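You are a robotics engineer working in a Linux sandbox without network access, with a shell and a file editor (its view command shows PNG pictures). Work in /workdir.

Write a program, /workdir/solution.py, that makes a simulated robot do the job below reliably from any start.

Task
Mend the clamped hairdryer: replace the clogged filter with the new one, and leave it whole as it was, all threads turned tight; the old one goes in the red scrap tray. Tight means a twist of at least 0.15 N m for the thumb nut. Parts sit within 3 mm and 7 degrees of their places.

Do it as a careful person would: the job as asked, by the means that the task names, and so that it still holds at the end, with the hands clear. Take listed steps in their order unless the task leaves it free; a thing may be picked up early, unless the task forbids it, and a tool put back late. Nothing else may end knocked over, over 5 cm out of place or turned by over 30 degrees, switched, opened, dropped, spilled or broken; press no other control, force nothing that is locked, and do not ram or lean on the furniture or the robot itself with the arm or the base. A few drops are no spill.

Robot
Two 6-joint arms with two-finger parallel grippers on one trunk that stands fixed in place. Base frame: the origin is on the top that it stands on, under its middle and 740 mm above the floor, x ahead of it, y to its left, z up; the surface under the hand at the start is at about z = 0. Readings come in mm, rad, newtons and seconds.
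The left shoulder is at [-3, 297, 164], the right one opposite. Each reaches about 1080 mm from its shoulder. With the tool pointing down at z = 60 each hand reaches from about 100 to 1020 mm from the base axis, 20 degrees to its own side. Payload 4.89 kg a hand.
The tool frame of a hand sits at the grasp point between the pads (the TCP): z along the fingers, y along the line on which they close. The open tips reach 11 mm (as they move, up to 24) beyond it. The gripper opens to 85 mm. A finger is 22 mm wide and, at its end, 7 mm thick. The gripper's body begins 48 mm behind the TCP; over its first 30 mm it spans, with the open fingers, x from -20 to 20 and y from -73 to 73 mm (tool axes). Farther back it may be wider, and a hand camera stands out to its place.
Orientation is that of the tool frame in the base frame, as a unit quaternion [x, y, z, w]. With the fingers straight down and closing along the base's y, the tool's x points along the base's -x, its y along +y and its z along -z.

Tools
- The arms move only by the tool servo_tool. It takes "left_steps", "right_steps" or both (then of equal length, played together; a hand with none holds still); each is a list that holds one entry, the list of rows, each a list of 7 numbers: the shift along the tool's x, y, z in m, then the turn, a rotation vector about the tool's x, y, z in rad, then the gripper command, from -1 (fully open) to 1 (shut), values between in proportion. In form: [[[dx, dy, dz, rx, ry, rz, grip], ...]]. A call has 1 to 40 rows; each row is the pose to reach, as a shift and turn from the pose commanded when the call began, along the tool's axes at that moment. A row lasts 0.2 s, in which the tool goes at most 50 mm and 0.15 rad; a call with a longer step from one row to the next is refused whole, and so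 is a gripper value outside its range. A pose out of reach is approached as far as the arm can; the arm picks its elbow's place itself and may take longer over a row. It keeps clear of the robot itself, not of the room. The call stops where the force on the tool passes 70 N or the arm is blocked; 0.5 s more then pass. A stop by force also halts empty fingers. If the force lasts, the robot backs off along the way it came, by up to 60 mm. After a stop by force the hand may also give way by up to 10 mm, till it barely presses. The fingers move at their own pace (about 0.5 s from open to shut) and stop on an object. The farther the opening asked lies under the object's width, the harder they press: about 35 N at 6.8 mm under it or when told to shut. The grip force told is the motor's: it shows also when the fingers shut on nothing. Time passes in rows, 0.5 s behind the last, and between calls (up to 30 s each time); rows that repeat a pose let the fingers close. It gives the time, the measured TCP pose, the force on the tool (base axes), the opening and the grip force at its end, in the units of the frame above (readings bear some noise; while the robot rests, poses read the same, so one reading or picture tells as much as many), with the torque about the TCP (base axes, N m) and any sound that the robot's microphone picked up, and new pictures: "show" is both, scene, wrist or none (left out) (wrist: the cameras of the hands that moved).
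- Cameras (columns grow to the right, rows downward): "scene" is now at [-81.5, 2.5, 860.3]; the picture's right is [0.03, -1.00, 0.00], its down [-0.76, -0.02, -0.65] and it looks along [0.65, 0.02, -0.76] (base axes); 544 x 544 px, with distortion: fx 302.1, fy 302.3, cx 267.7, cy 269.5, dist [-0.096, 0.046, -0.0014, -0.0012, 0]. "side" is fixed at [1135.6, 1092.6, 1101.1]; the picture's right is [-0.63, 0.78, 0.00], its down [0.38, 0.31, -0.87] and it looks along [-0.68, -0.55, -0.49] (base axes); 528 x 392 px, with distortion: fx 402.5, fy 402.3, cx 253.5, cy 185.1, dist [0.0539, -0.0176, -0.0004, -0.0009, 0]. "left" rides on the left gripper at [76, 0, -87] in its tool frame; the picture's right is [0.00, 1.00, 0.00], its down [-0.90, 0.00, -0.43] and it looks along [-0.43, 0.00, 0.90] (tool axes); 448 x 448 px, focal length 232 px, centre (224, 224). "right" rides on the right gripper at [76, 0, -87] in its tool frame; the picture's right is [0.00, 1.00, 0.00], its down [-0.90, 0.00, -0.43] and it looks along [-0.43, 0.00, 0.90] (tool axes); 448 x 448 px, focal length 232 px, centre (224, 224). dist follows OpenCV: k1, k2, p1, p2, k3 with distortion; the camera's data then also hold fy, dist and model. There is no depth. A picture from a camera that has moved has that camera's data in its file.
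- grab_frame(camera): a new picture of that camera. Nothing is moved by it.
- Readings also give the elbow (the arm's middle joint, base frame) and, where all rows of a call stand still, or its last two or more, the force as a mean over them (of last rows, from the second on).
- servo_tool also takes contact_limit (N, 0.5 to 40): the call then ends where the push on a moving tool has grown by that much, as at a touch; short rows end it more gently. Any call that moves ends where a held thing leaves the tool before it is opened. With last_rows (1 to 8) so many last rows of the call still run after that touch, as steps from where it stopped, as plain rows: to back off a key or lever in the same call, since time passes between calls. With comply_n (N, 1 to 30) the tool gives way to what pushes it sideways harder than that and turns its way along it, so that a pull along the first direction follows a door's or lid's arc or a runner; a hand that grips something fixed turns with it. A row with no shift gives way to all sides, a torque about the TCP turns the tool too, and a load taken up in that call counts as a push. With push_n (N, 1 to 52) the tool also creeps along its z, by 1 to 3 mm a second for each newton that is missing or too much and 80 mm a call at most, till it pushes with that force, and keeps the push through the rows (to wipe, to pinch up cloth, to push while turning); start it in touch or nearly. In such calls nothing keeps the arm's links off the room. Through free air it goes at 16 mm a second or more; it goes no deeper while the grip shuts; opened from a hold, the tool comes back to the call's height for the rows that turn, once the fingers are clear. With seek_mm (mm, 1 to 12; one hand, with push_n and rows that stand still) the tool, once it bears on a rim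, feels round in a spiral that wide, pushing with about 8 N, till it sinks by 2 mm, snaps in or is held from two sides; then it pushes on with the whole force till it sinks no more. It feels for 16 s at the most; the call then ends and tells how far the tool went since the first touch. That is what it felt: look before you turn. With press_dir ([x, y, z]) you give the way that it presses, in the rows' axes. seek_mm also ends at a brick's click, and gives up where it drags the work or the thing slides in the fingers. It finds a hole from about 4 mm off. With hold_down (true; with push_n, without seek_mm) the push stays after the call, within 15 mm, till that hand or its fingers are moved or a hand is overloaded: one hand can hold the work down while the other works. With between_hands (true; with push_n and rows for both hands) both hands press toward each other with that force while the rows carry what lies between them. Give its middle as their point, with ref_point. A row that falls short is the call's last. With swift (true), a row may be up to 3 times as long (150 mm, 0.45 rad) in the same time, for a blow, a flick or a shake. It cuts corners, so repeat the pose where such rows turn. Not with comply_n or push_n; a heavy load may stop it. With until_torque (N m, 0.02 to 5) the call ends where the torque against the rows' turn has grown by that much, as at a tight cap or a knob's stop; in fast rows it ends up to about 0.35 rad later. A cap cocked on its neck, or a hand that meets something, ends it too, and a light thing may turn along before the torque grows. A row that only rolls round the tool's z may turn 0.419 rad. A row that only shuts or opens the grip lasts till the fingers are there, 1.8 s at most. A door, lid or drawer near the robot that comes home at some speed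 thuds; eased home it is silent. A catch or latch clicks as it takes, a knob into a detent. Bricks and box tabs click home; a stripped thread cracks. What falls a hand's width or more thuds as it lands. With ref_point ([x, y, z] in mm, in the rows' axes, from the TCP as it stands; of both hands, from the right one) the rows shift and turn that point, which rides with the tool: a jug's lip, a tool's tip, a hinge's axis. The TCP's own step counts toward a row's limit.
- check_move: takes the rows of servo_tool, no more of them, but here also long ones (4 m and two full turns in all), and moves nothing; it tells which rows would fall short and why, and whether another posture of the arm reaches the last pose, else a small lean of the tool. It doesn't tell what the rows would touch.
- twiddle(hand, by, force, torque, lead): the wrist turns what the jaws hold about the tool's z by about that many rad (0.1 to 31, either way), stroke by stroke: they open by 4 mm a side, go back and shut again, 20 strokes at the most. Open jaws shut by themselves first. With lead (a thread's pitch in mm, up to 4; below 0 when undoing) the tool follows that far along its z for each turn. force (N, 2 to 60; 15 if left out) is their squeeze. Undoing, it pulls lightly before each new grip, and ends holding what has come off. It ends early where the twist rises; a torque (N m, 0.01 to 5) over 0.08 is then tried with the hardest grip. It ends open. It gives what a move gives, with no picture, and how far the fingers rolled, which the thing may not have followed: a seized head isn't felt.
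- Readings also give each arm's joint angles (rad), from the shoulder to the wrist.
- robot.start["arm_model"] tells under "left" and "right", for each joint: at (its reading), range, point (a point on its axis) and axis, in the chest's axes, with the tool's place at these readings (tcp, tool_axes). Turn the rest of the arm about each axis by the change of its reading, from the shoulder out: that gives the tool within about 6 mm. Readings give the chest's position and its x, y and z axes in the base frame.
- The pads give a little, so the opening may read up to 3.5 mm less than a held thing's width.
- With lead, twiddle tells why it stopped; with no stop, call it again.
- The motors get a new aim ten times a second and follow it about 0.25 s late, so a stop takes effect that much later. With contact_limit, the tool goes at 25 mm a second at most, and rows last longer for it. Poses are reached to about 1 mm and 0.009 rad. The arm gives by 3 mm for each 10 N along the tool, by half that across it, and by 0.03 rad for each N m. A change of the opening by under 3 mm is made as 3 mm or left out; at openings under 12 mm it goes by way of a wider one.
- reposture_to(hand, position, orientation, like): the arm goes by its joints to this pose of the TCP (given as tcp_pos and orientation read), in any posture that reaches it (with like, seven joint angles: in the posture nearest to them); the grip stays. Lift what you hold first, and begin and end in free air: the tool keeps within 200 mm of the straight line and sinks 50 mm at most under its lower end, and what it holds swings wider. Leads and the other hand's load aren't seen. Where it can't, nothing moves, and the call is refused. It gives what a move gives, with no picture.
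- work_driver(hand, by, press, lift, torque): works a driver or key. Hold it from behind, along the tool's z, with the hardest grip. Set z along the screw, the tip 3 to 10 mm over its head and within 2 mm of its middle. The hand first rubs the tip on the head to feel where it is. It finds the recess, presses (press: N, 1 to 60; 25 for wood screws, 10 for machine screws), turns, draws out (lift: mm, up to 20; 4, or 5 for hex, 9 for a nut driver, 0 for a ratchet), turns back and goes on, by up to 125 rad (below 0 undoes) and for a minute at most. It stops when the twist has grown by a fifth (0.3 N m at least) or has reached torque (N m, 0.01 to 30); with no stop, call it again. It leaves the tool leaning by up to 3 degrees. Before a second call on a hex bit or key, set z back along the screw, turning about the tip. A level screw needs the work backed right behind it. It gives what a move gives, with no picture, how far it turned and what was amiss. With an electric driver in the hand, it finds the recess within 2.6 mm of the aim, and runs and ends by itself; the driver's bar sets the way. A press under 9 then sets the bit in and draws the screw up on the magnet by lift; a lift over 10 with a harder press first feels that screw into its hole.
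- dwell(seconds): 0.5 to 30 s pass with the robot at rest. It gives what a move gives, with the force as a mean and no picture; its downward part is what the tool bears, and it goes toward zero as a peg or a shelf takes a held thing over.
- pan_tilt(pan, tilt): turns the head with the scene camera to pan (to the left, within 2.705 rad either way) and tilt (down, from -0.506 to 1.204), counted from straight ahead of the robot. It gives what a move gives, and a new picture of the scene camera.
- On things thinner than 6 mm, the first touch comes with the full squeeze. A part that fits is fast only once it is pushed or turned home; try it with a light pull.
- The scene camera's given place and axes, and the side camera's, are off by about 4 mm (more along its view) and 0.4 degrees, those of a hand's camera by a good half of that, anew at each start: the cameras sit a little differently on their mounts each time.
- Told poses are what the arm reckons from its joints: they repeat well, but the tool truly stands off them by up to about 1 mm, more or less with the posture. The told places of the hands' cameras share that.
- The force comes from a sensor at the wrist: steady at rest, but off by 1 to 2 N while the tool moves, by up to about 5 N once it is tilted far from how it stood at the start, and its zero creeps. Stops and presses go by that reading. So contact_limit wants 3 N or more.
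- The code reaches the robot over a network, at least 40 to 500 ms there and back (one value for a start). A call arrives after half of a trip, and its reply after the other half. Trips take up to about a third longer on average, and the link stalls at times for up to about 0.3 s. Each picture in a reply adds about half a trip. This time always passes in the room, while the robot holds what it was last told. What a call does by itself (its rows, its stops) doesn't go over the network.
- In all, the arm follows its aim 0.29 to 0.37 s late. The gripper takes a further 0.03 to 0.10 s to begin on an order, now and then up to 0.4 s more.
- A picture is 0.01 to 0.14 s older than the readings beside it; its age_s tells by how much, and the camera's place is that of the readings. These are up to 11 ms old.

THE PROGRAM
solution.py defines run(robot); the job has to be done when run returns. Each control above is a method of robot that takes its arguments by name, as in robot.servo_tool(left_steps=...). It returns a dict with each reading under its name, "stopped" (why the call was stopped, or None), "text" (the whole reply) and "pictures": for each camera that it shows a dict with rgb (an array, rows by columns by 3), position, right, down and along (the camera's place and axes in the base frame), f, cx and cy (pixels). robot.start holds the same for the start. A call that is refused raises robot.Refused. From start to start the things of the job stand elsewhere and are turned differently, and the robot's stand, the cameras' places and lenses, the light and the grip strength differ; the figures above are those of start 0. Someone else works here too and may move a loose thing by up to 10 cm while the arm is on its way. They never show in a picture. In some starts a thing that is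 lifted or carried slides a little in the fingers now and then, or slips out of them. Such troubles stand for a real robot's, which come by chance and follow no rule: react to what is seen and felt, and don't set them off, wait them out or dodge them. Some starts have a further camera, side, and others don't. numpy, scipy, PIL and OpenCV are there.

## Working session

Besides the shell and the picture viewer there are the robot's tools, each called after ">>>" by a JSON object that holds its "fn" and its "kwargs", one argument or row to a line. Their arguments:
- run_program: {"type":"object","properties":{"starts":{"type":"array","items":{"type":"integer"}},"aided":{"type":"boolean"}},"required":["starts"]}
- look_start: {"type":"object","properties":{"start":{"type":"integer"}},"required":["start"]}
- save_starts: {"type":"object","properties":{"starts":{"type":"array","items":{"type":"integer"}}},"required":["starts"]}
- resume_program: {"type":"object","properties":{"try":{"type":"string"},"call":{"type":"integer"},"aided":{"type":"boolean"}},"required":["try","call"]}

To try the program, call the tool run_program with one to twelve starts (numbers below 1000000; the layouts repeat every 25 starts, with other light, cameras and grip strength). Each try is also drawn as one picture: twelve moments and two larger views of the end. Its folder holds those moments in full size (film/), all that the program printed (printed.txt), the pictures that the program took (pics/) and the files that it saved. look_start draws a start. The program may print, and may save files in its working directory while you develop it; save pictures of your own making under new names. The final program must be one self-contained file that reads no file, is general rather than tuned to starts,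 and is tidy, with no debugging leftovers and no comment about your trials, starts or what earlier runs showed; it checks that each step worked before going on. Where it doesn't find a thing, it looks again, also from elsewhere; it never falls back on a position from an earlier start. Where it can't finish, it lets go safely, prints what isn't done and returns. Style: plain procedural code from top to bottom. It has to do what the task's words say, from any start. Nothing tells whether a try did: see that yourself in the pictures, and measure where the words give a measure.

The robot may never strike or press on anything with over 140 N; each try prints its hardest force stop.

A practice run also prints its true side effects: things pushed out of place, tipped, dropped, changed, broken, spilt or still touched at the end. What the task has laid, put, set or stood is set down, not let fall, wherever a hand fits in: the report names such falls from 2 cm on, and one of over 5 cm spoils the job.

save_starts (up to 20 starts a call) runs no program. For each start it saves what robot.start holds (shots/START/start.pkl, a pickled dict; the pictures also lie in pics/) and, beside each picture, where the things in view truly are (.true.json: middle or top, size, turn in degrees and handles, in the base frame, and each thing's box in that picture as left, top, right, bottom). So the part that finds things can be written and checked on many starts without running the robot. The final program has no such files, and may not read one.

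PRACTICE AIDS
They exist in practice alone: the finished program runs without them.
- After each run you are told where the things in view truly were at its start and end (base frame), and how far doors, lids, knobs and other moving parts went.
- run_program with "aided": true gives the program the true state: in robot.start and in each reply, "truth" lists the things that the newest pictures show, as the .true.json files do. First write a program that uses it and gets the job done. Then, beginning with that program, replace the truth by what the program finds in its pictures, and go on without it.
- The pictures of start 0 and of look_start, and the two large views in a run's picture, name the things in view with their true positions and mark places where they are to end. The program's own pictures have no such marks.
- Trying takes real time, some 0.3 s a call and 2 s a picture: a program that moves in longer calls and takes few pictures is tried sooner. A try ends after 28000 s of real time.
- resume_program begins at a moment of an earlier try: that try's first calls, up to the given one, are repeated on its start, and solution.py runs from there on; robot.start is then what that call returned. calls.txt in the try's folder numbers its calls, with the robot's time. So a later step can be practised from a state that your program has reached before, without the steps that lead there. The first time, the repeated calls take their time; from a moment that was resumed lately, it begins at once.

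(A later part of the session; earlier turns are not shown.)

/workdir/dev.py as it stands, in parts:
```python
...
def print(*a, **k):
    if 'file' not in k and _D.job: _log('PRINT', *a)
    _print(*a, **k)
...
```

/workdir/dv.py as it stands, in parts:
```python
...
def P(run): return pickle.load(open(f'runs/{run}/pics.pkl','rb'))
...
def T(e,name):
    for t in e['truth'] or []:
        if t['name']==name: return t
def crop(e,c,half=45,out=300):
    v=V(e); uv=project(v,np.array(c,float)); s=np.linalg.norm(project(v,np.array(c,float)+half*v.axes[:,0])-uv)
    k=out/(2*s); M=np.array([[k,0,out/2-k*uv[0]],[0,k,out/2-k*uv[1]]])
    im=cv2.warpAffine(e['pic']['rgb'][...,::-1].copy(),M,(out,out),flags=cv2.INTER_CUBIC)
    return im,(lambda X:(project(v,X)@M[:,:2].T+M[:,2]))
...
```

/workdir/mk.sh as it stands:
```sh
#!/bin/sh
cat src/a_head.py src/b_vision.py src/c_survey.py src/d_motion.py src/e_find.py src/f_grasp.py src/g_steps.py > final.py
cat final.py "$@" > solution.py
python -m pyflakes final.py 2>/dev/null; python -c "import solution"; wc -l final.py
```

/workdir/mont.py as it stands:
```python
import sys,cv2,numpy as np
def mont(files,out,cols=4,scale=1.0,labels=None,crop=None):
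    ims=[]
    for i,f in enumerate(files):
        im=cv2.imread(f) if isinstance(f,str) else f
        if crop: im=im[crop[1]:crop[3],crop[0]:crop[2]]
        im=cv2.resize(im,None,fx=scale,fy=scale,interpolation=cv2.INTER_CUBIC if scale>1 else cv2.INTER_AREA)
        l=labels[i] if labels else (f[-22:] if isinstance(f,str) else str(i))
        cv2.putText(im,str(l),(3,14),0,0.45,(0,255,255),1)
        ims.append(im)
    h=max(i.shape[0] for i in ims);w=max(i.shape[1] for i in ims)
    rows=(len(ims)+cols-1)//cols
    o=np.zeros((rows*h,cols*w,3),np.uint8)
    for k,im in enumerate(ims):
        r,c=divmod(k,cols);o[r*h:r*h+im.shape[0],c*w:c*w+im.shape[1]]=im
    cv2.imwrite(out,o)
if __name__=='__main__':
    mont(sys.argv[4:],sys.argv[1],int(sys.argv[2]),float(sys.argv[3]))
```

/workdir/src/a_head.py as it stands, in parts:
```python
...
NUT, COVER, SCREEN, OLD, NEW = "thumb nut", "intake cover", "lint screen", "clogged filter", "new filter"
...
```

```bash
cd /workdir && ./mk.sh dev.py
```

```text
1557 final.py
```

>>> {"fn": "run_program", "kwargs": {
  "starts": [74,1033,1044,1026,14,15],
  "aided": true
}}

```text
start 74: the program ran to its end; ended at 2415 s after 663 calls; force stops 0; side effects: none; picture: runs/034_start74/film.png
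truly, at the start (base frame, mm): clamped hairdryer middle [463.0, 33.0, 95.0], turned 107.0 degrees; new filter middle [538.0, -272.0, 12.0], turned -152.0 degrees; lint screen middle [485.0, 3.0, 172.0], turned 107.0 degrees; intake cover middle [485.0, 3.0, 167.0], turned 107.0 degrees; thumb nut middle [485.0, 3.0, 189.0], turned 107.0 degrees; red scrap tray top [542.0, 260.0, 5.0], turned 81.0 degrees; spares tray middle [570.0, -297.0, 6.0], turned 71.0 degrees; red scrap tray middle [542.0, 260.0, 11.0], turned 81.0 degrees
truly, at the end (base frame, mm): clamped hairdryer middle [463.0, 32.0, 95.0], turned 107.0 degrees; new filter middle [485.0, 2.0, 160.0], turned -161.0 degrees; lint screen middle [485.0, 2.0, 172.0], turned 122.0 degrees; intake cover middle [441.0, -163.0, 15.0], turned 107.0 degrees; thumb nut middle [593.0, -136.0, 7.0], turned 105.0 degrees; clogged filter middle [541.0, 260.0, 12.0], turned 105.0 degrees; red scrap tray top [542.0, 260.0, 5.0], turned 81.0 degrees; red scrap tray middle [542.0, 260.0, 11.0], turned 81.0 degrees; spares tray middle [570.0, -297.0, 6.0], turned 71.0 degrees
truly, parts that move: pink aftercare box lid flap turns from 90 (shut) to 0 (open) degrees: 0 at the start, 0 to 0 on the way, 0 at the end; pink aftercare box lid turns from 90 (shut) to 0 (open) degrees: 0 at the start, 0 to 0 on the way, 0 at the end
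The lint screen: it lay in a cramped place and has been drawn out.
The lint screen: it lay in a cramped place and has been drawn out.
The lint screen: it lay in a cramped place and has been drawn out.
The lint screen: it lay in a cramped place and has been drawn out.
The lint screen: it lay in a cramped place and has been drawn out.
The lint screen: it lay in a cramped place and has been drawn out.
The lint screen: it lay in a cramped place and has been drawn out.
The lint screen: it lay in a cramped place and has been drawn out.
The lint screen: it lay in a cramped place and has been drawn out.
Stopped: the lint screen would not go where it belongs.
Not done: refit the lint screen; refit the intake cover; screw the thumb nut tight; see that the clogged filter is still in the scrap tray.
pics 192 real 3006 cpu 917 sim 2415

start 1033: the program ran to its end; ended at 911 s after 377 calls; force stops 0; side effects: none; picture: runs/034_start1033/film.png
truly, at the start (base frame, mm): clamped hairdryer middle [528.0, -52.0, 95.0], turned 34.0 degrees; new filter middle [495.0, -234.0, 12.0], turned 158.0 degrees; lint screen middle [506.0, -81.0, 172.0], turned 34.0 degrees; intake cover middle [506.0, -81.0, 167.0], turned 34.0 degrees; thumb nut middle [506.0, -81.0, 189.0], turned 34.0 degrees; red scrap tray top [517.0, 282.0, 5.0], turned 97.0 degrees; spares tray middle [535.0, -277.0, 6.0], turned 85.0 degrees; red scrap tray middle [517.0, 282.0, 11.0], turned 97.0 degrees
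truly, at the end (base frame, mm): clamped hairdryer middle [527.0, -53.0, 95.0], turned 34.0 degrees; lint screen middle [505.0, -82.0, 172.0], turned 34.0 degrees; intake cover middle [506.0, -83.0, 167.0], turned 34.0 degrees; thumb nut middle [505.0, -82.0, 189.0], turned 12.0 degrees; clogged filter middle [518.0, 282.0, 12.0], turned 35.0 degrees; red scrap tray top [517.0, 282.0, 5.0], turned 97.0 degrees; red scrap tray middle [517.0, 282.0, 11.0], turned 97.0 degrees; spares tray middle [535.0, -277.0, 6.0], turned 85.0 degrees
truly, parts that move: pink aftercare box inner wall turns from 90 (shut) to 0 (open) degrees: 0 at the start, 0 to 0 on the way, 0 at the end
The hairdryer is mended.
pics 91 real 1360 cpu 47 sim 911

start 1044: the program ran to its end; ended at 890 s after 390 calls; force stops 0; side effects: none; picture: runs/034_start1044/film.png
truly, at the start (base frame, mm): clamped hairdryer middle [517.0, 103.0, 95.0], turned 39.0 degrees; new filter middle [514.0, -114.0, 12.0], turned 152.0 degrees; lint screen middle [498.0, 71.0, 172.0], turned 39.0 degrees; intake cover middle [498.0, 71.0, 167.0], turned 39.0 degrees; thumb nut middle [498.0, 71.0, 189.0], turned 39.0 degrees; red scrap tray top [527.0, 374.0, 5.0], turned 98.0 degrees; red scrap tray middle [527.0, 374.0, 11.0], turned 98.0 degrees; spares tray middle [563.0, -113.0, 6.0], turned 80.0 degrees; dryer leaflet middle [247.0, 71.0, 133.0], turned 81.0 degrees
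truly, at the end (base frame, mm): clamped hairdryer middle [517.0, 101.0, 95.0], turned 39.0 degrees; new filter middle [498.0, 70.0, 160.0], turned 154.0 degrees; intake cover middle [497.0, 70.0, 167.0], turned 38.0 degrees; thumb nut middle [497.0, 70.0, 189.0], turned -178.0 degrees; clogged filter middle [527.0, 374.0, 12.0], turned 41.0 degrees; red scrap tray top [527.0, 374.0, 5.0], turned 98.0 degrees; red scrap tray middle [527.0, 374.0, 11.0], turned 98.0 degrees; spares tray middle [563.0, -113.0, 6.0], turned 80.0 degrees
The intake cover: it is no longer where it was seen.
The hairdryer is mended.
pics 95 real 1352 cpu 54 sim 890

start 1026: the program ran to its end; ended at 871 s after 360 calls; force stops 0; side effects: none; picture: runs/034_start1026/film.png
truly, at the start (base frame, mm): clamped hairdryer middle [584.0, -142.0, 95.0], turned 65.0 degrees; new filter middle [505.0, -346.0, 12.0], turned -20.0 degrees; intake cover middle [580.0, -179.0, 167.0], turned 65.0 degrees; thumb nut middle [580.0, -179.0, 189.0], turned 65.0 degrees; red scrap tray top [545.0, 151.0, 5.0], turned 79.0 degrees; spares tray middle [508.0, -390.0, 6.0], turned 70.0 degrees; red scrap tray middle [545.0, 151.0, 11.0], turned 79.0 degrees; dryer leaflet middle [226.0, -67.0, 133.0], turned 99.0 degrees
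truly, at the end (base frame, mm): clamped hairdryer middle [583.0, -143.0, 95.0], turned 65.0 degrees; new filter middle [579.0, -180.0, 160.0], turned -76.0 degrees; lint screen middle [579.0, -180.0, 172.0], turned 70.0 degrees; intake cover middle [579.0, -180.0, 167.0], turned 60.0 degrees; thumb nut middle [579.0, -180.0, 189.0], turned 93.0 degrees; clogged filter middle [543.0, 153.0, 12.0], turned 65.0 degrees; red scrap tray top [545.0, 151.0, 5.0], turned 79.0 degrees; spares tray middle [508.0, -390.0, 6.0], turned 70.0 degrees; red scrap tray middle [545.0, 151.0, 11.0], turned 79.0 degrees
The hairdryer is mended.
pics 88 real 1342 cpu 45 sim 871

start 14: the program ran to its end; ended at 1243 s after 515 calls; force stops 0; side effects: none; picture: runs/034_start14/film.png
truly, at the start (base frame, mm): clamped hairdryer middle [602.0, -29.0, 95.0], turned 41.0 degrees; new filter middle [588.0, -291.0, 12.0], turned -161.0 degrees; lint screen middle [584.0, -61.0, 172.0], turned 41.0 degrees; intake cover middle [584.0, -61.0, 167.0], turned 41.0 degrees; thumb nut middle [584.0, -61.0, 189.0], turned 41.0 degrees; red scrap tray top [612.0, 232.0, 5.0], turned 113.0 degrees; spares tray middle [624.0, -288.0, 6.0], turned 81.0 degrees; dryer leaflet middle [264.0, -39.0, 133.0], turned 71.0 degrees; red scrap tray middle [612.0, 232.0, 11.0], turned 113.0 degrees
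truly, at the end (base frame, mm): clamped hairdryer middle [601.0, -30.0, 95.0], turned 41.0 degrees; new filter middle [583.0, -62.0, 160.0], turned -164.0 degrees; lint screen middle [583.0, -62.0, 172.0], turned 46.0 degrees; intake cover middle [584.0, -62.0, 167.0], turned 34.0 degrees; thumb nut middle [583.0, -62.0, 189.0], turned -20.0 degrees; clogged filter middle [611.0, 231.0, 12.0], turned 44.0 degrees; red scrap tray top [612.0, 232.0, 5.0], turned 113.0 degrees; spares tray middle [624.0, -288.0, 6.0], turned 81.0 degrees; red scrap tray middle [612.0, 232.0, 11.0], turned 113.0 degrees
The lint screen: it is no longer where it was seen.
The thumb nut: it slipped out of the fingers.
The thumb nut: it slipped out of the fingers.
The thumb nut: the fingers met something on the way.
The thumb nut: the fingers met something on the way.
The thumb nut: it lay in a cramped place and has been drawn out.
The hairdryer is mended.
pics 121 real 1758 cpu 70 sim 1243

start 15: the program ran to its end; ended at 981 s after 377 calls; force stops 0; side effects: none; picture: runs/034_start15/film.png
truly, at the start (base frame, mm): clamped hairdryer middle [533.0, -49.0, 95.0], turned 92.0 degrees; new filter middle [528.0, -302.0, 12.0], turned -38.0 degrees; lint screen middle [546.0, -83.0, 172.0], turned 92.0 degrees; intake cover middle [546.0, -83.0, 167.0], turned 92.0 degrees; thumb nut middle [546.0, -83.0, 189.0], turned 92.0 degrees; red scrap tray top [511.0, 269.0, 5.0], turned 91.0 degrees; spares tray middle [564.0, -286.0, 6.0], turned 100.0 degrees; dryer leaflet middle [243.0, 42.0, 133.0], turned 77.0 degrees; red scrap tray middle [511.0, 269.0, 11.0], turned 91.0 degrees
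truly, at the end (base frame, mm): clamped hairdryer middle [533.0, -49.0, 95.0], turned 91.0 degrees; lint screen middle [545.0, -84.0, 172.0], turned 92.0 degrees; intake cover middle [546.0, -84.0, 167.0], turned 91.0 degrees; thumb nut middle [546.0, -84.0, 189.0], turned 55.0 degrees; clogged filter middle [510.0, 271.0, 12.0], turned 92.0 degrees; red scrap tray top [511.0, 269.0, 5.0], turned 91.0 degrees; red scrap tray middle [511.0, 269.0, 11.0], turned 91.0 degrees; spares tray middle [564.0, -286.0, 6.0], turned 100.0 degrees
The hairdryer is mended.
pics 91 real 1395 cpu 49 sim 981
```

```bash
cd /workdir && cut -c1-210 runs/034_start74/dev.txt | grep -v grasps | head -120; cat dv.py
```

```text
  33.2 cal left [-0.9 -0.1  2.2] [ 0.2 -0.   0. ] [485.    2.6] handle 111 107.0 [485.0, 3.0, 189.0]
  37.8   tray scrap (array([540.3, 257.6]), -9) [(None, 81.0), ([542.0, 260.0, 11.0], 81.0)]
  66.3 cal right [ 0.5  2.2 -5.5] [0.1 0.2 0.1] [485.2   3. ] handle 113 107.0 [485.0, 3.0, 189.0]
  70.9   tray spares (array([ 567.4, -295.9]), -19) [([570.0, -297.0, 6.0], 71.0)]
  77.9 find thumb nut pic 19 [485.    3.1 189.3] tilt 1.9 sc 0.82 ERR [-0.   0.1  0.3] ttilt 0
  83.8   recheck 6 thumb nut pic 20 [ 0.1 -0.2  0. ] [485.1   3.  189. ] tilt 0.0 sc 0.79 ERR [ 0.1 -0.   0. ] ttilt 0
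  83.8   recheck 2.4 thumb nut pic 20 [ 0.1 -0.1  0. ] [485.1   3.  189. ] tilt 0.0 sc 0.79 ERR [ 0.1 -0.   0. ] ttilt 0
 159.0     twiddle right [485.1   2.8 210.8] F [0.0, 0.2, 0.5] T [-0.03, 0.02, -0.01] w 38.9 0.0  
 170.0 find thumb nut pic 22 [485.5   3.1 190.3] tilt 2.2 sc 0.87 ERR [ 0.5  0.1 -0.7] ttilt 0
 175.2   recheck 6 thumb nut pic 23 [ 1.  -0.3  0. ] [486.4   2.8 189. ] tilt 0.0 sc 0.93 ERR [ 1.4 -0.2 -2. ] ttilt 0
 175.2   recheck 2.4 thumb nut pic 23 [ 0.9 -0.2  0. ] [486.4   2.8 189. ] tilt 0.0 sc 0.93 ERR [ 1.4 -0.2 -2. ] ttilt 0
 250.1     twiddle right [484.6   2.7 210.6] F [0.3, -0.6, 0.4] T [0.1, 0.07, 0.01] w 38.9 0.1  
 261.7 find thumb nut pic 25 [485.2   2.9 194.4] tilt 0.5 sc 0.84 ERR [ 0.2 -0.1  0.4] ttilt 0
 267.2   recheck 6 thumb nut pic 26 [-0.5 -0.1  0. ] [484.7   2.8 194.4] tilt 0.0 sc 0.92 ERR [-0.3 -0.2  0.4] ttilt 0
 267.2   recheck 2.4 thumb nut pic 26 [-0.4  0.   0. ] [484.9   2.8 194.1] tilt 0.0 sc 0.92 ERR [-0.1 -0.2  0.1] ttilt 0
 311.9     twiddle right [485.1   3.  219.1] F [0.4, -0.5, 0.1] T [0.07, 0.06, 0.02] w 25.6 28.5  it has come off its thread and is still held
 334.2     servo_tool right [ 594.2 -135.2   26.5] F [0.4, -0.6, 1.4] T [0.08, 0.02, 0.02] w 25.6 28.4  stopped in row 16 (right hand): the force on the tool changed by as much as was asked; the
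 340.6   set down right [ 594. -135.    0.] yaw 0.00 lean 0.00 swing 0.27
 344.4 find thumb nut pic 28 [ 592.3 -135.7    7.1] tilt 2.0 sc 0.85 ERR [-0.7  0.3  0.1] ttilt 0
 354.0 find intake cover pic 30 [485.8   2.7 166.4] tilt 0.5 sc 0.60 ERR [ 0.8 -0.3 -0.6] ttilt 0
 359.5   recheck 6 intake cover pic 31 [-0.4 -0.   0. ] [485.4   2.7 167. ] tilt 0.0 sc 0.66 ERR [ 0.4 -0.3  0. ] ttilt 0
 359.5   recheck 2.4 intake cover pic 31 [-0.4 -0.   0. ] [485.4   2.7 167. ] tilt 0.0 sc 0.66 ERR [ 0.4 -0.3  0. ] ttilt 0
 364.8   recheck 3 intake cover pic 32 [ 0.2 -0.2  0. ] [485.6   2.5 167. ] tilt 0.0 sc 0.65 ERR [ 0.6 -0.5  0. ] ttilt 0
 383.9     servo_tool right [ 441.  -162.1   30.4] F [0.1, -0.7, 1.5] T [0.1, 0.02, 0.04] w 59.0 22.2  stopped in row 16 (right hand): the force on the tool changed by as much as was asked; the
 390.2   set down right [ 441. -162.    0.] yaw 0.00 lean 0.00 swing 0.30
 394.7 find intake cover pic 34 [ 440.2 -162.9   14.2] tilt 0.8 sc 0.70 ERR [-0.8  0.1 -0.8] ttilt 0
 401.0 find lint screen pic 36 [485.1   2.7 172.6] tilt 2.4 sc 0.55 ERR [ 0.1 -0.3  0.6] ttilt 0
 406.1   recheck 6 lint screen pic 37 [ 0.1 -0.   0. ] [485.2   2.7 172. ] tilt 0.0 sc 0.47 ERR [ 0.2 -0.3  0. ] ttilt 0
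 406.1   recheck 2.4 lint screen pic 37 [ 0.1 -0.   0. ] [485.2   2.7 172. ] tilt 0.0 sc 0.47 ERR [ 0.2 -0.3  0. ] ttilt 0
 415.6   recheck 3 lint screen pic 38 [0.3 0.2 0. ] [485.5   2.9 172. ] tilt 0.0 sc 0.41 ERR [ 0.5 -0.1  0. ] ttilt 0
 437.0     servo_tool right [629.8  -3.4  22.6] F [0.4, -1.0, 1.9] T [0.15, 0.05, 0.01] w 50.4 19.2  stopped in row 16 (right hand): the force on the tool changed by as much as was asked; the
 443.2   set down right [630.  -3.   0.] yaw 0.00 lean 0.00 swing 0.44
 447.1   reject lint screen pic 40 [626.4  -3.4   9. ] tilt 0.0 sc 0.49 ERR [-2.6  0.6  4. ] ttilt 0
 482.9   reject lint screen pic 42 [627.7  -2.2   9. ] tilt 0.0 sc 0.50 ERR [-1.3  1.8  4. ] ttilt 0
 482.9   reject lint screen pic 42 [625.9   0.1  18.3] tilt 21.8 sc 0.50 ERR [-3.1  4.1 13.3] ttilt 0
 482.9   reject lint screen pic 42 [625.4  -1.6  18.3] tilt 21.8 sc 0.49 ERR [-3.6  2.4 13.3] ttilt 0
 482.9   reject lint screen pic 42 [624.2  -2.2  18.3] tilt 21.8 sc 0.48 ERR [-4.8  1.8 13.3] ttilt 0
 482.9   reject lint screen pic 42 [624.8   1.1  25.4] tilt 43.0 sc 0.48 ERR [-4.2  5.1 20.4] ttilt 0
 482.9   reject lint screen pic 42 [624.8  -0.6  25.4] tilt 43.0 sc 0.47 ERR [-4.2  3.4 20.4] ttilt 0
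 482.9   reject lint screen pic 42 [623.2  -1.7  25.4] tilt 43.0 sc 0.45 ERR [-5.8  2.3 20.4] ttilt 0
 482.9   reject lint screen pic 42 [606.4  14.5  30. ] tilt 90.0 sc 0.30 ERR [-22.6  18.5  25. ] ttilt 0
 482.9   reject lint screen pic 42 [605.4  12.4  30. ] tilt 90.0 sc 0.30 ERR [-23.6  16.4  25. ] ttilt 0
 482.9   reject lint screen pic 42 [621.1   4.2  30. ] tilt 90.0 sc 0.28 ERR [-7.9  8.2 25. ] ttilt 0
 482.9   reject lint screen pic 42 [628.3  -5.2   9. ] tilt 0.0 sc 0.55 ERR [-0.7 -1.2  4. ] ttilt 0
 482.9   reject lint screen pic 42 [624.8  -6.2  18.3] tilt 21.8 sc 0.54 ERR [-4.2 -2.2 13.3] ttilt 0
 482.9   reject lint screen pic 42 [626.5  -8.   18.3] tilt 21.8 sc 0.52 ERR [-2.5 -4.  13.3] ttilt 0
 482.9   reject lint screen pic 42 [625.9  -6.8  18.3] tilt 21.8 sc 0.52 ERR [-3.1 -2.8 13.3] ttilt 0
 482.9   reject lint screen pic 42 [625.4  -8.4  25.4] tilt 43.0 sc 0.53 ERR [-3.6 -4.4 20.4] ttilt 0
 482.9   reject lint screen pic 42 [624.3  -6.7  25.4] tilt 43.0 sc 0.49 ERR [-4.7 -2.7 20.4] ttilt 0
 482.9   reject lint screen pic 42 [626.   -9.5  25.4] tilt 43.0 sc 0.44 ERR [-3.  -5.5 20.4] ttilt 0
 482.9   reject lint screen pic 42 [616.2  -3.9  30. ] tilt 90.0 sc 0.33 ERR [-12.8   0.1  25. ] ttilt 0
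 482.9   reject lint screen pic 42 [613.5  -3.4  30. ] tilt 90.0 sc 0.30 ERR [-15.5   0.6  25. ] ttilt 0
 482.9   reject lint screen pic 42 [605.9 -17.5  30. ] tilt 90.0 sc 0.28 ERR [-23.1 -13.5  25. ] ttilt 0
 513.0   reject lint screen pic 44 [627.1  -2.1   9. ] tilt 0.0 sc 0.42 ERR [-1.9  1.9  4. ] ttilt 0
 513.0   reject lint screen pic 44 [624.7   0.8  18.3] tilt 21.8 sc 0.43 ERR [-4.3  4.8 13.3] ttilt 0
 513.0   reject lint screen pic 44 [624.2  -0.3  18.3] tilt 21.8 sc 0.42 ERR [-4.8  3.7 13.3] ttilt 0
 513.0   reject lint screen pic 44 [623.   -0.9  18.3] tilt 21.8 sc 0.42 ERR [-6.   3.1 13.3] ttilt 0
 513.0   reject lint screen pic 44 [623.2   1.2  25.4] tilt 43.0 sc 0.43 ERR [-5.8  5.2 20.4] ttilt 0
 513.0   reject lint screen pic 44 [622.1  -0.5  25.4] tilt 43.0 sc 0.41 ERR [-6.9  3.5 20.4] ttilt 0
 513.0   reject lint screen pic 44 [623.7   2.8  25.4] tilt 43.0 sc 0.40 ERR [-5.3  6.8 20.4] ttilt 0
 513.0   reject lint screen pic 44 [602.3  12.8  30. ] tilt 90.0 sc 0.29 ERR [-26.7  16.8  25. ] ttilt 0
 513.0   reject lint screen pic 44 [602.9  13.3  30. ] tilt 90.0 sc 0.28 ERR [-26.1  17.3  25. ] ttilt 0
 513.0   reject lint screen pic 44 [604.5   7.9  30. ] tilt 90.0 sc 0.26 ERR [-24.5  11.9  25. ] ttilt 0
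 513.0   reject lint screen pic 44 [627.7  -4.4   9. ] tilt 0.0 sc 0.50 ERR [-1.3 -0.4  4. ] ttilt 0
 513.0   reject lint screen pic 44 [625.9  -6.6  18.3] tilt 21.8 sc 0.47 ERR [-3.1 -2.6 13.3] ttilt 0
 513.0   reject lint screen pic 44 [625.3  -5.5  18.3] tilt 21.8 sc 0.47 ERR [-3.7 -1.5 13.3] ttilt 0
 513.0   reject lint screen pic 44 [623.6  -4.9  18.3] tilt 21.8 sc 0.46 ERR [-5.4 -0.9 13.3] ttilt 0
 513.0   reject lint screen pic 44 [624.3  -6.   25.4] tilt 43.0 sc 0.47 ERR [-4.7 -2.  20.4] ttilt 0
 513.0   reject lint screen pic 44 [624.3  -8.2  25.4] tilt 43.0 sc 0.46 ERR [-4.7 -4.2 20.4] ttilt 0
 513.0   reject lint screen pic 44 [622.6  -4.9  25.4] tilt 43.0 sc 0.42 ERR [-6.4 -0.9 20.4] ttilt 0
 513.0   reject lint screen pic 44 [601.3 -10.5  30. ] tilt 90.0 sc 0.28 ERR [-27.7  -6.5  25. ] ttilt 0
 513.0   reject lint screen pic 44 [601.8 -12.6  30. ] tilt 90.0 sc 0.28 ERR [-27.2  -8.6  25. ] ttilt 0
 513.0   reject lint screen pic 44 [613.7  -0.7  30. ] tilt 90.0 sc 0.27 ERR [-15.3   3.3  25. ] ttilt 0
 525.0   reject lint screen pic 46 [511.6   8.8   9. ] tilt 0.0 sc 0.24 ERR [-117.4   12.8    4. ] ttilt 0
 525.0   reject lint screen pic 46 [499.3   2.5  18.3] tilt 21.8 sc 0.31 ERR [-129.7    6.5   13.3] ttilt 0
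 525.0   reject lint screen pic 46 [498.3   4.5  18.3] tilt 21.8 sc 0.28 ERR [-130.7    8.5   13.3] ttilt 0
 525.0   reject lint screen pic 46 [511.3   8.5  18.3] tilt 21.8 sc 0.23 ERR [-117.7   12.5   13.3] ttilt 0
 525.0   reject lint screen pic 46 [516.8   9.2  29.8] tilt 65.9 sc 0.40 ERR [-112.2   13.2   24.8] ttilt 0
 525.0   reject lint screen pic 46 [505.2  21.7  29.8] tilt 65.9 sc 0.35 ERR [-123.8   25.7   24.8] ttilt 0
 525.0   reject lint screen pic 46 [500.4  -3.4  29.8] tilt 65.9 sc 0.33 ERR [-128.6    0.6   24.8] ttilt 0
 525.0   reject lint screen pic 46 [517.7  13.   30. ] tilt 90.0 sc 0.40 ERR [-111.3   17.    25. ] ttilt 0
 525.0   reject lint screen pic 46 [522.5  16.9  30. ] tilt 90.0 sc 0.37 ERR [-106.5   20.9   25. ] ttilt 0
 525.0   reject lint screen pic 46 [516.8 -24.6  30. ] tilt 90.0 sc 0.34 ERR [-112.2  -20.6   25. ] ttilt 0
 525.0   reject lint screen pic 46 [496.3 -13.5   9. ] tilt 0.0 sc 0.26 ERR [-132.7   -9.5    4. ] ttilt 0
 525.0   reject lint screen pic 46 [495.5 -11.2  18.3] tilt 21.8 sc 0.29 ERR [-133.5   -7.2   13.3] ttilt 0
 525.0   reject lint screen pic 46 [494.5 -13.1  18.3] tilt 21.8 sc 0.28 ERR [-134.5   -9.1   13.3] ttilt 0
 525.0   reject lint screen pic 46 [498.4 -13.1  18.3] tilt 21.8 sc 0.26 ERR [-130.6   -9.1   13.3] ttilt 0
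 525.0   reject lint screen pic 46 [499.4 -14.7  25.4] tilt 43.0 sc 0.34 ERR [-129.6  -10.7   20.4] ttilt 0
 525.0   reject lint screen pic 46 [493.8 -10.9  25.4] tilt 43.0 sc 0.33 ERR [-135.2   -6.9   20.4] ttilt 0
 525.0   reject lint screen pic 46 [492.8 -12.8  25.4] tilt 43.0 sc 0.29 ERR [-136.2   -8.8   20.4] ttilt 0
 525.0   reject lint screen pic 46 [511.6 -22.   30. ] tilt 90.0 sc 0.29 ERR [-117.4  -18.    25. ] ttilt 0
 525.0   reject lint screen pic 46 [516.3 -16.4  30. ] tilt 90.0 sc 0.29 ERR [-112.7  -12.4   25. ] ttilt 0
 525.0   reject lint screen pic 46 [484.5 -11.7  30. ] tilt 90.0 sc 0.28 ERR [-144.5   -7.7   25. ] ttilt 0
 562.5   reject lint screen pic 48 [452.7  61.9 188. ] tilt 0.0 sc 0.17 ERR [-176.3   65.9  183. ] ttilt 0
 562.5   reject lint screen pic 48 [455.8  52.3 196. ] tilt 0.0 sc 0.17 ERR [-173.2   56.3  191. ] ttilt 0
 562.5   reject lint screen pic 48 [448.4  66.2 189.3] tilt 21.8 sc 0.26 ERR [-180.6   70.2  184.3] ttilt 0
 562.5   reject lint screen pic 48 [452.3  73.3 173.3] tilt 21.8 sc 0.19 ERR [-176.7   77.3  168.3] ttilt 0
 562.5   reject lint screen pic 48 [449.5  47.5 205.3] tilt 21.8 sc 0.18 ERR [-179.5   51.5  200.3] ttilt 0
 562.5   reject lint screen pic 48 [450.8  52.3 184.8] tilt 65.9 sc 0.47 ERR [-178.2   56.3  179.8] ttilt 0
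 562.5   reject lint screen pic 48 [460.9  74.3 196.4] tilt 43.0 sc 0.33 ERR [-168.1   78.3  191.4] ttilt 0
 562.5   reject lint screen pic 48 [429.9  43.  216.8] tilt 65.9 sc 0.32 ERR [-199.1   47.   211.8] ttilt 0
 562.5   reject lint screen pic 48 [470.4  48.7 201. ] tilt 90.0 sc 0.38 ERR [-158.6   52.7  196. ] ttilt 0
 562.5   reject lint screen pic 48 [471.4  54.2 185. ] tilt 90.0 sc 0.38 ERR [-157.6   58.2  180. ] ttilt 0
 562.5   reject lint screen pic 48 [447.2  48.7 201. ] tilt 90.0 sc 0.37 ERR [-181.8   52.7  196. ] ttilt 0
 562.5   reject lint screen pic 48 [452.2  29.2 197.3] tilt 21.8 sc 0.21 ERR [-176.8   33.2  192.3] ttilt 0
 562.5   reject lint screen pic 48 [446.6  29.4 205.3] tilt 21.8 sc 0.19 ERR [-182.4   33.4  200.3] ttilt 0
 562.5   reject lint screen pic 48 [437.7  64.3 189.3] tilt 21.8 sc 0.17 ERR [-191.3   68.3  184.3] ttilt 0
 562.5   reject lint screen pic 48 [440.2  69.  212.4] tilt 43.0 sc 0.39 ERR [-188.8   73.   207.4] ttilt 0
 562.5   reject lint screen pic 48 [435.5  66.6 192.8] tilt 65.9 sc 0.36 ERR [-193.5   70.6  187.8] ttilt 0
 562.5   reject lint screen pic 48 [435.   61.2 180.4] tilt 43.0 sc 0.35 ERR [-194.    65.2  175.4] ttilt 0
 562.5   reject lint screen pic 48 [458.5  52.7 217. ] tilt 90.0 sc 0.35 ERR [-170.5   56.7  212. ] ttilt 0
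 562.5   reject lint screen pic 48 [458.  57. 217.] tilt 90.0 sc 0.35 ERR [-171.   61.  212.] ttilt 0
 562.5   reject lint screen pic 48 [467.4  56.8 209. ] tilt 90.0 sc 0.33 ERR [-161.6   60.8  204. ] ttilt 0
 584.2   reject lint screen pic 49 [431.2 -76.4 164. ] tilt 0.0 sc 0.28 ERR [-197.8  -72.4  159. ] ttilt 0
 584.2   reject lint screen pic 49 [431.9 -72.8 172. ] tilt 0.0 sc 0.25 ERR [-197.1  -68.8  167. ] ttilt 0
 584.2   reject lint screen pic 49 [433.  -75.7 180. ] tilt 0.0 sc 0.25 ERR [-196.   -71.7  175. ] ttilt 0
 584.2   reject lint screen pic 49 [428.7 -70.6 173.3] tilt 21.8 sc 0.33 ERR [-200.3  -66.6  168.3] ttilt 0
 584.2   reject lint screen pic 49 [427.4 -66.3 181.3] tilt 21.8 sc 0.32 ERR [-201.6  -62.3  176.3] ttilt 0
 584.2   reject lint screen pic 49 [433.6 -76.5 173.3] tilt 21.8 sc 0.32 ERR [-195.4  -72.5  168.3] ttilt 0
 584.2   reject lint screen pic 49 [447.5 -55.5 184.8] tilt 65.9 sc 0.40 ERR [-181.5  -51.5  179.8] ttilt 0
import pickle,sys,time
from final import *
from mont import mont
np.set_printoptions(precision=2,suppress=True,linewidth=200)
def P(run): return pickle.load(open(f'runs/{run}/pics.pkl','rb'))
def V(e): return make_view(e['pic'],e['mount'],e['grey'])
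def T(e,name):
    for t in e['truth'] or []:
        if t['name']==name: return t
def crop(e,c,half=45,out=300):
    v=V(e); uv=project(v,np.array(c,float)); s=np.linalg.norm(project(v,np.array(c,float)+half*v.axes[:,0])-uv)
    k=out/(2*s); M=np.array([[k,0,out/2-k*uv[0]],[0,k,out/2-k*uv[1]]])
    im=cv2.warpAffine(e['pic']['rgb'][...,::-1].copy(),M,(out,out),flags=cv2.INTER_CUBIC)
    return im,(lambda X:(project(v,X)@M[:,:2].T+M[:,2]))
def show(run,idx,cols=4,scale=0.8):
    p=P(run); mont([p[i]['pic']['rgb'][...,::-1].copy() for i in idx],'v/a.png',cols,scale,labels=['%d t=%.0f'%(i,p[i]['t']) for i in idx])
```

```bash
cd /workdir && cut -c1-170 runs/034_start74/dev.txt | grep -v grasps | grep -v reject | sed -n '28,70p'; python - <<'E'
from dv import *
p=P('034_start74'); ims=[];labs=[]
for i in (35,36,37,38,39,40,41,42,43,44):
    e=p[i]; t=T(e,SCREEN); 
    if not t: continue
    ims.append(crop(e,t['centre'],40,260)[0]); labs.append('%d g%d'%(i,e['grey'].mean()))
mont(ims,'v/a.png',5,1.0,labels=labs)
E
```

```text
 406.1   recheck 6 lint screen pic 37 [ 0.1 -0.   0. ] [485.2   2.7 172. ] tilt 0.0 sc 0.47 ERR [ 0.2 -0.3  0. ] ttilt 0
 406.1   recheck 2.4 lint screen pic 37 [ 0.1 -0.   0. ] [485.2   2.7 172. ] tilt 0.0 sc 0.47 ERR [ 0.2 -0.3  0. ] ttilt 0
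 415.6   recheck 3 lint screen pic 38 [0.3 0.2 0. ] [485.5   2.9 172. ] tilt 0.0 sc 0.41 ERR [ 0.5 -0.1  0. ] ttilt 0
 437.0     servo_tool right [629.8  -3.4  22.6] F [0.4, -1.0, 1.9] T [0.15, 0.05, 0.01] w 50.4 19.2  stopped in row 16 (right hand): the force on the tool changed by as m
 443.2   set down right [630.  -3.   0.] yaw 0.00 lean 0.00 swing 0.44
 836.1 find lint screen pic 73 [628.7  -3.9   4.9] tilt 1.1 sc 0.80 ERR [-0.3  0.1 -0.1] ttilt 0
 841.8 find clogged filter pic 75 [485.2   1.9 159.3] tilt 1.1 sc 0.66 ERR [ 0.2 -1.1 -0.7] ttilt 0
 844.9   tray scrap (array([541. , 260.1]), -10) [(None, 81.0), ([542.0, 260.0, 11.0], 81.0)]
 852.5   recheck 6 clogged filter pic 77 [-0.1  0.1  0. ] [485.1   1.9 159.5] tilt 0.0 sc 0.51 ERR [ 0.1 -1.1 -0.5] ttilt 0
 852.5   recheck 2.4 clogged filter pic 77 [-0.2 -0.   0. ] [485.    2.  159.5] tilt 0.0 sc 0.51 ERR [ 0.  -1.  -0.5] ttilt 0
 861.8   recheck 3 clogged filter pic 78 [ 0.1 -0.2  0. ] [485.1   1.7 159.5] tilt 0.0 sc 0.48 ERR [ 0.1 -1.3 -0.5] ttilt 0
 871.4     servo_tool left [485.    2.1 200.2] F [-0.5, 2.5, -1.0] T [0.08, 0.0, 0.01] w 43.6 2.3  stopped in row 5 (left hand): the held thing left the tool; the command
 888.0     servo_tool left [541.5 260.4  28.8] F [-0.1, 0.0, 0.3] T [0.03, 0.0, 0.02] w 43.6 2.4  stopped in row 16 (left hand): the force on the tool changed by as much 
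 894.3   set down left [541.  260.1   5. ] yaw 0.00 lean 0.00 swing 0.06
 898.1 find clogged filter pic 80 [540.7 259.9  12.8] tilt 3.1 sc 0.88 ERR [-0.3 -0.1  0.8] ttilt 0
 900.1   tray scrap (array([540.5, 261.2]), -9) [(None, 81.0), ([542.0, 260.0, 11.0], 81.0)]
 982.2 find new filter pic 87 [ 594.9 -293.9   11.4] tilt 1.0 sc 0.77 ERR [-0.1  0.1 -0.6] ttilt 0
 987.6   stud [485.6   2.5 190. ] off [ 0.4 -0.5  0. ] 0.77
 987.6   tray spares (array([ 570.3, -298.3]), -18) [([570.0, -297.0, 6.0], 71.0)]
1002.6   recheck 6 new filter pic 89 [0.5 0.3 0. ] [ 595.4 -293.6   12.5] tilt 0.0 sc 0.89 ERR [0.4 0.4 0.5] ttilt 0
1002.6   recheck 2.4 new filter pic 89 [0.8 0.1 0. ] [ 595.4 -293.6   12.5] tilt 0.0 sc 0.89 ERR [0.4 0.4 0.5] ttilt 0
1014.1   recheck 3 new filter pic 90 [0.4 0.4 0. ] [ 595.8 -293.3   12.5] tilt 0.0 sc 0.85 ERR [0.8 0.7 0.5] ttilt 0
1032.8   held new filter pic 91 slide [-0.   0.2  0. ] w 43.6 1.7 [484.8   3.5 208.5] tilt 0.6 sc 0.82 ERR [-0.2  0.5  1.5] ttilt 0
1045.8     servo_tool right [485.7   2.6 179.2] F [0.4, -0.5, 1.3] T [0.17, 0.1, 0.03] w 43.6 1.8  stopped in row 29 (right hand): the held thing left the tool; the comma
1047.6     servo_tool right [485.8   2.7 177.4] F [0.3, -0.9, 1.7] T [0.16, 0.05, 0.03] w 43.6 1.3  stopped in row 3 (right hand): the force on the tool changed by as muc
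1055.6 find new filter pic 93 [484.7   2.7 160. ] tilt 2.2 sc 0.68 ERR [-0.3 -0.3  0. ] ttilt 0
1452.7 find lint screen pic 128 [628.6  -4.3   4.4] tilt 0.9 sc 0.81 ERR [-0.4 -0.3 -0.6] ttilt 0
1461.4   stud [485.8   2.8 190. ] off [0.2 0.2 0. ] 0.67
1474.6   recheck 6 lint screen pic 130 [0.9 0.9 0. ] [629.5  -3.4   5. ] tilt 0.0 sc 0.56 ERR [0.5 0.6 0. ] ttilt 0
1474.6   recheck 2.4 lint screen pic 130 [ 0.8 -0.1  0. ] [629.5  -3.4   5. ] tilt 0.0 sc 0.55 ERR [0.5 0.6 0. ] ttilt 0
1480.9   recheck 3 lint screen pic 131 [ 0.4 -0.1  0. ] [629.8  -3.5   5. ] tilt 0.0 sc 0.44 ERR [0.8 0.5 0. ] ttilt 0
1495.5   held lint screen pic 132 slide [ 0.  -0.5  0.5] w 51.8 28.6 [485.5   2.7 206.8] tilt 0.5 sc 0.68 ERR [ 0.5 -0.3 -0.2] ttilt 0
1501.0     servo_tool right [485.7   3.1 202.6] F [0.6, -0.8, 2.3] T [0.12, 0.14, 0.02] w 51.8 28.6  stopped in row 12 (right hand): the force on the tool changed by as m
1511.3     servo_tool right [486.1   2.2 184.2] F [0.5, -0.2, 1.9] T [0.11, 0.11, 0.03] w 51.8 27.5 seek stopped in row 5 (right hand): it sank and bears again, or is hel
1796.4 find lint screen pic 165 [ 312.7 -166.5   30. ] tilt 72.3 sc 0.61 ERR [-172.3 -168.5 -142. ] ttilt 0
1826.0 PRINT The lint screen: it lay in a cramped place and has been drawn out.
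1848.8 find lint screen pic 167 [ 313.2 -166.8   29.5] tilt 70.5 sc 0.57 ERR [-171.8 -168.8 -142.5] ttilt 0
1878.5 PRINT The lint screen: it lay in a cramped place and has been drawn out.
1901.9 find lint screen pic 169 [ 313.1 -167.    28.1] tilt 71.7 sc 0.56 ERR [-171.9 -169.  -143.9] ttilt 0
1932.3 PRINT The lint screen: it lay in a cramped place and has been drawn out.
1988.4 find lint screen pic 173 [ 313.  -167.    29.4] tilt 72.4 sc 0.57 ERR [-172.  -169.  -142.6] ttilt 0
2018.8 PRINT The lint screen: it lay in a cramped place and has been drawn out.
2074.5 find lint screen pic 177 [ 313.4 -167.1   29.3] tilt 70.9 sc 0.56 ERR [-171.6 -169.1 -142.7] ttilt 0
```

View /workdir/v/a.png

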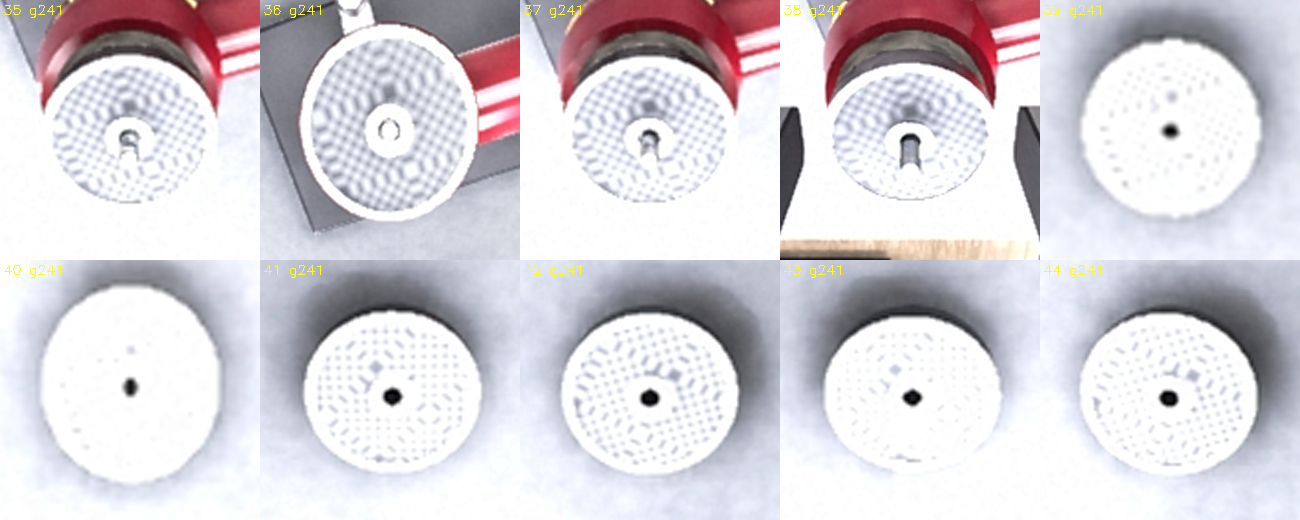

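```bash
cd /workdir && grep -E "pic 13[3-5] " runs/034_start74/dev.txt | cut -c1-150 | head -8; for n in 74 1033 1044 1026 14 15; do python - $n <<'E'
from dv import *
n=sys.argv[1]; p=P('034_start'+n); print(n,{e['cam']:e['grey'].round().tolist() for e in p if e['grey'] is not None})
E
grep -E "find (lint|clog|new)" runs/034_start$n/dev.txt | head -10 | awk '{for(i=1;i<=NF;i++) if($i=="sc") printf "%s:%s ",$3,$(i+1)} END{print ""}'; done; python - <<'E'
from dv import *
p=P('034_start74'); ims=[];labs=[]
for i in (133,134,135):
    ims.append(crop(p[i],(485,2,172),45,260)[0]); labs.append('%d %s'%(i,p[i]['cam']))
for i in (164,165):
    ims.append(crop(p[i],(313,-167,30),60,260)[0]); labs.append('%d %s'%(i,p[i]['cam']))
for i in (92,93,70,71,130):
    t=T(p[i],NEW if i in (92,93) else OLD if i<100 else SCREEN); c=t['centre'] if t else (485,2,160)
    ims.append(crop(p[i],c,45,260)[0]); labs.append('%d %s'%(i,p[i]['cam']))
mont(ims,'v/a.png',5,1.0,labels=labs)
E
```

```text
1551.7   reject lint screen pic 135 [479.7   0.1 181.3] tilt 21.8 sc 0.43 ERR [-5.3 -1.9  9.3] ttilt 0
1551.7   reject lint screen pic 135 [485.4   2.2 180.4] tilt 43.0 sc 0.42 ERR [0.4 0.2 8.4] ttilt 0
1551.7   reject lint screen pic 135 [473.1   2.7 184.8] tilt 65.9 sc 0.41 ERR [-11.9   0.7  12.8] ttilt 0
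1551.7   reject lint screen pic 135 [481.    3.7 188.4] tilt 43.0 sc 0.38 ERR [-4.   1.7 16.4] ttilt 0
1551.7   reject lint screen pic 135 [475.2   6.8 185. ] tilt 90.0 sc 0.31 ERR [-9.8  4.8 13. ] ttilt 0
1551.7   reject lint screen pic 135 [472.6   2.2 185. ] tilt 90.0 sc 0.28 ERR [-12.4   0.2  13. ] ttilt 0
1551.7   reject lint screen pic 135 [497.1 -19.  217. ] tilt 90.0 sc 0.28 ERR [ 12.1 -21.   45. ] ttilt 0
1551.7   reject lint screen pic 135 [485.4   2.5 188. ] tilt 0.0 sc 0.40 ERR [ 0.4  0.5 16. ] ttilt 0
74 {'left': [143.0, 152.0, 167.0], 'right': [234.0, 239.0, 252.0]}
lint:0.55 lint:0.80 clogged:0.66 clogged:0.88 new:0.77 new:0.68 lint:0.81 lint:0.61 lint:0.57 lint:0.56 
1033 {'left': [196.0, 202.0, 207.0], 'right': [138.0, 141.0, 144.0]}
lint:0.73 lint:0.86 clogged:0.69 clogged:0.88 new:0.86 new:0.74 lint:0.85 lint:0.74 clogged:0.88 
1044 {'left': [174.0, 176.0, 178.0], 'right': [175.0, 173.0, 171.0]}
lint:0.75 lint:0.73 clogged:0.62 clogged:0.87 new:0.85 new:0.77 lint:0.87 lint:0.77 clogged:0.87 
1026 {'left': [157.0, 168.0, 180.0], 'right': [178.0, 192.0, 208.0]}
lint:0.73 lint:0.84 clogged:0.57 clogged:0.87 new:0.83 new:0.73 lint:0.85 lint:0.75 clogged:0.86 
14 {'left': [181.0, 187.0, 197.0], 'right': [199.0, 204.0, 211.0]}
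lint:0.73 lint:0.77 clogged:0.64 clogged:0.87 new:0.83 new:0.74 lint:0.80 lint:0.77 lint:0.75 clogged:0.86 
15 {'left': [136.0, 150.0, 168.0], 'right': [152.0, 168.0, 189.0]}
lint:0.70 lint:0.86 clogged:0.65 clogged:0.85 new:0.85 new:0.74 lint:0.88 lint:0.77 clogged:0.86 
```

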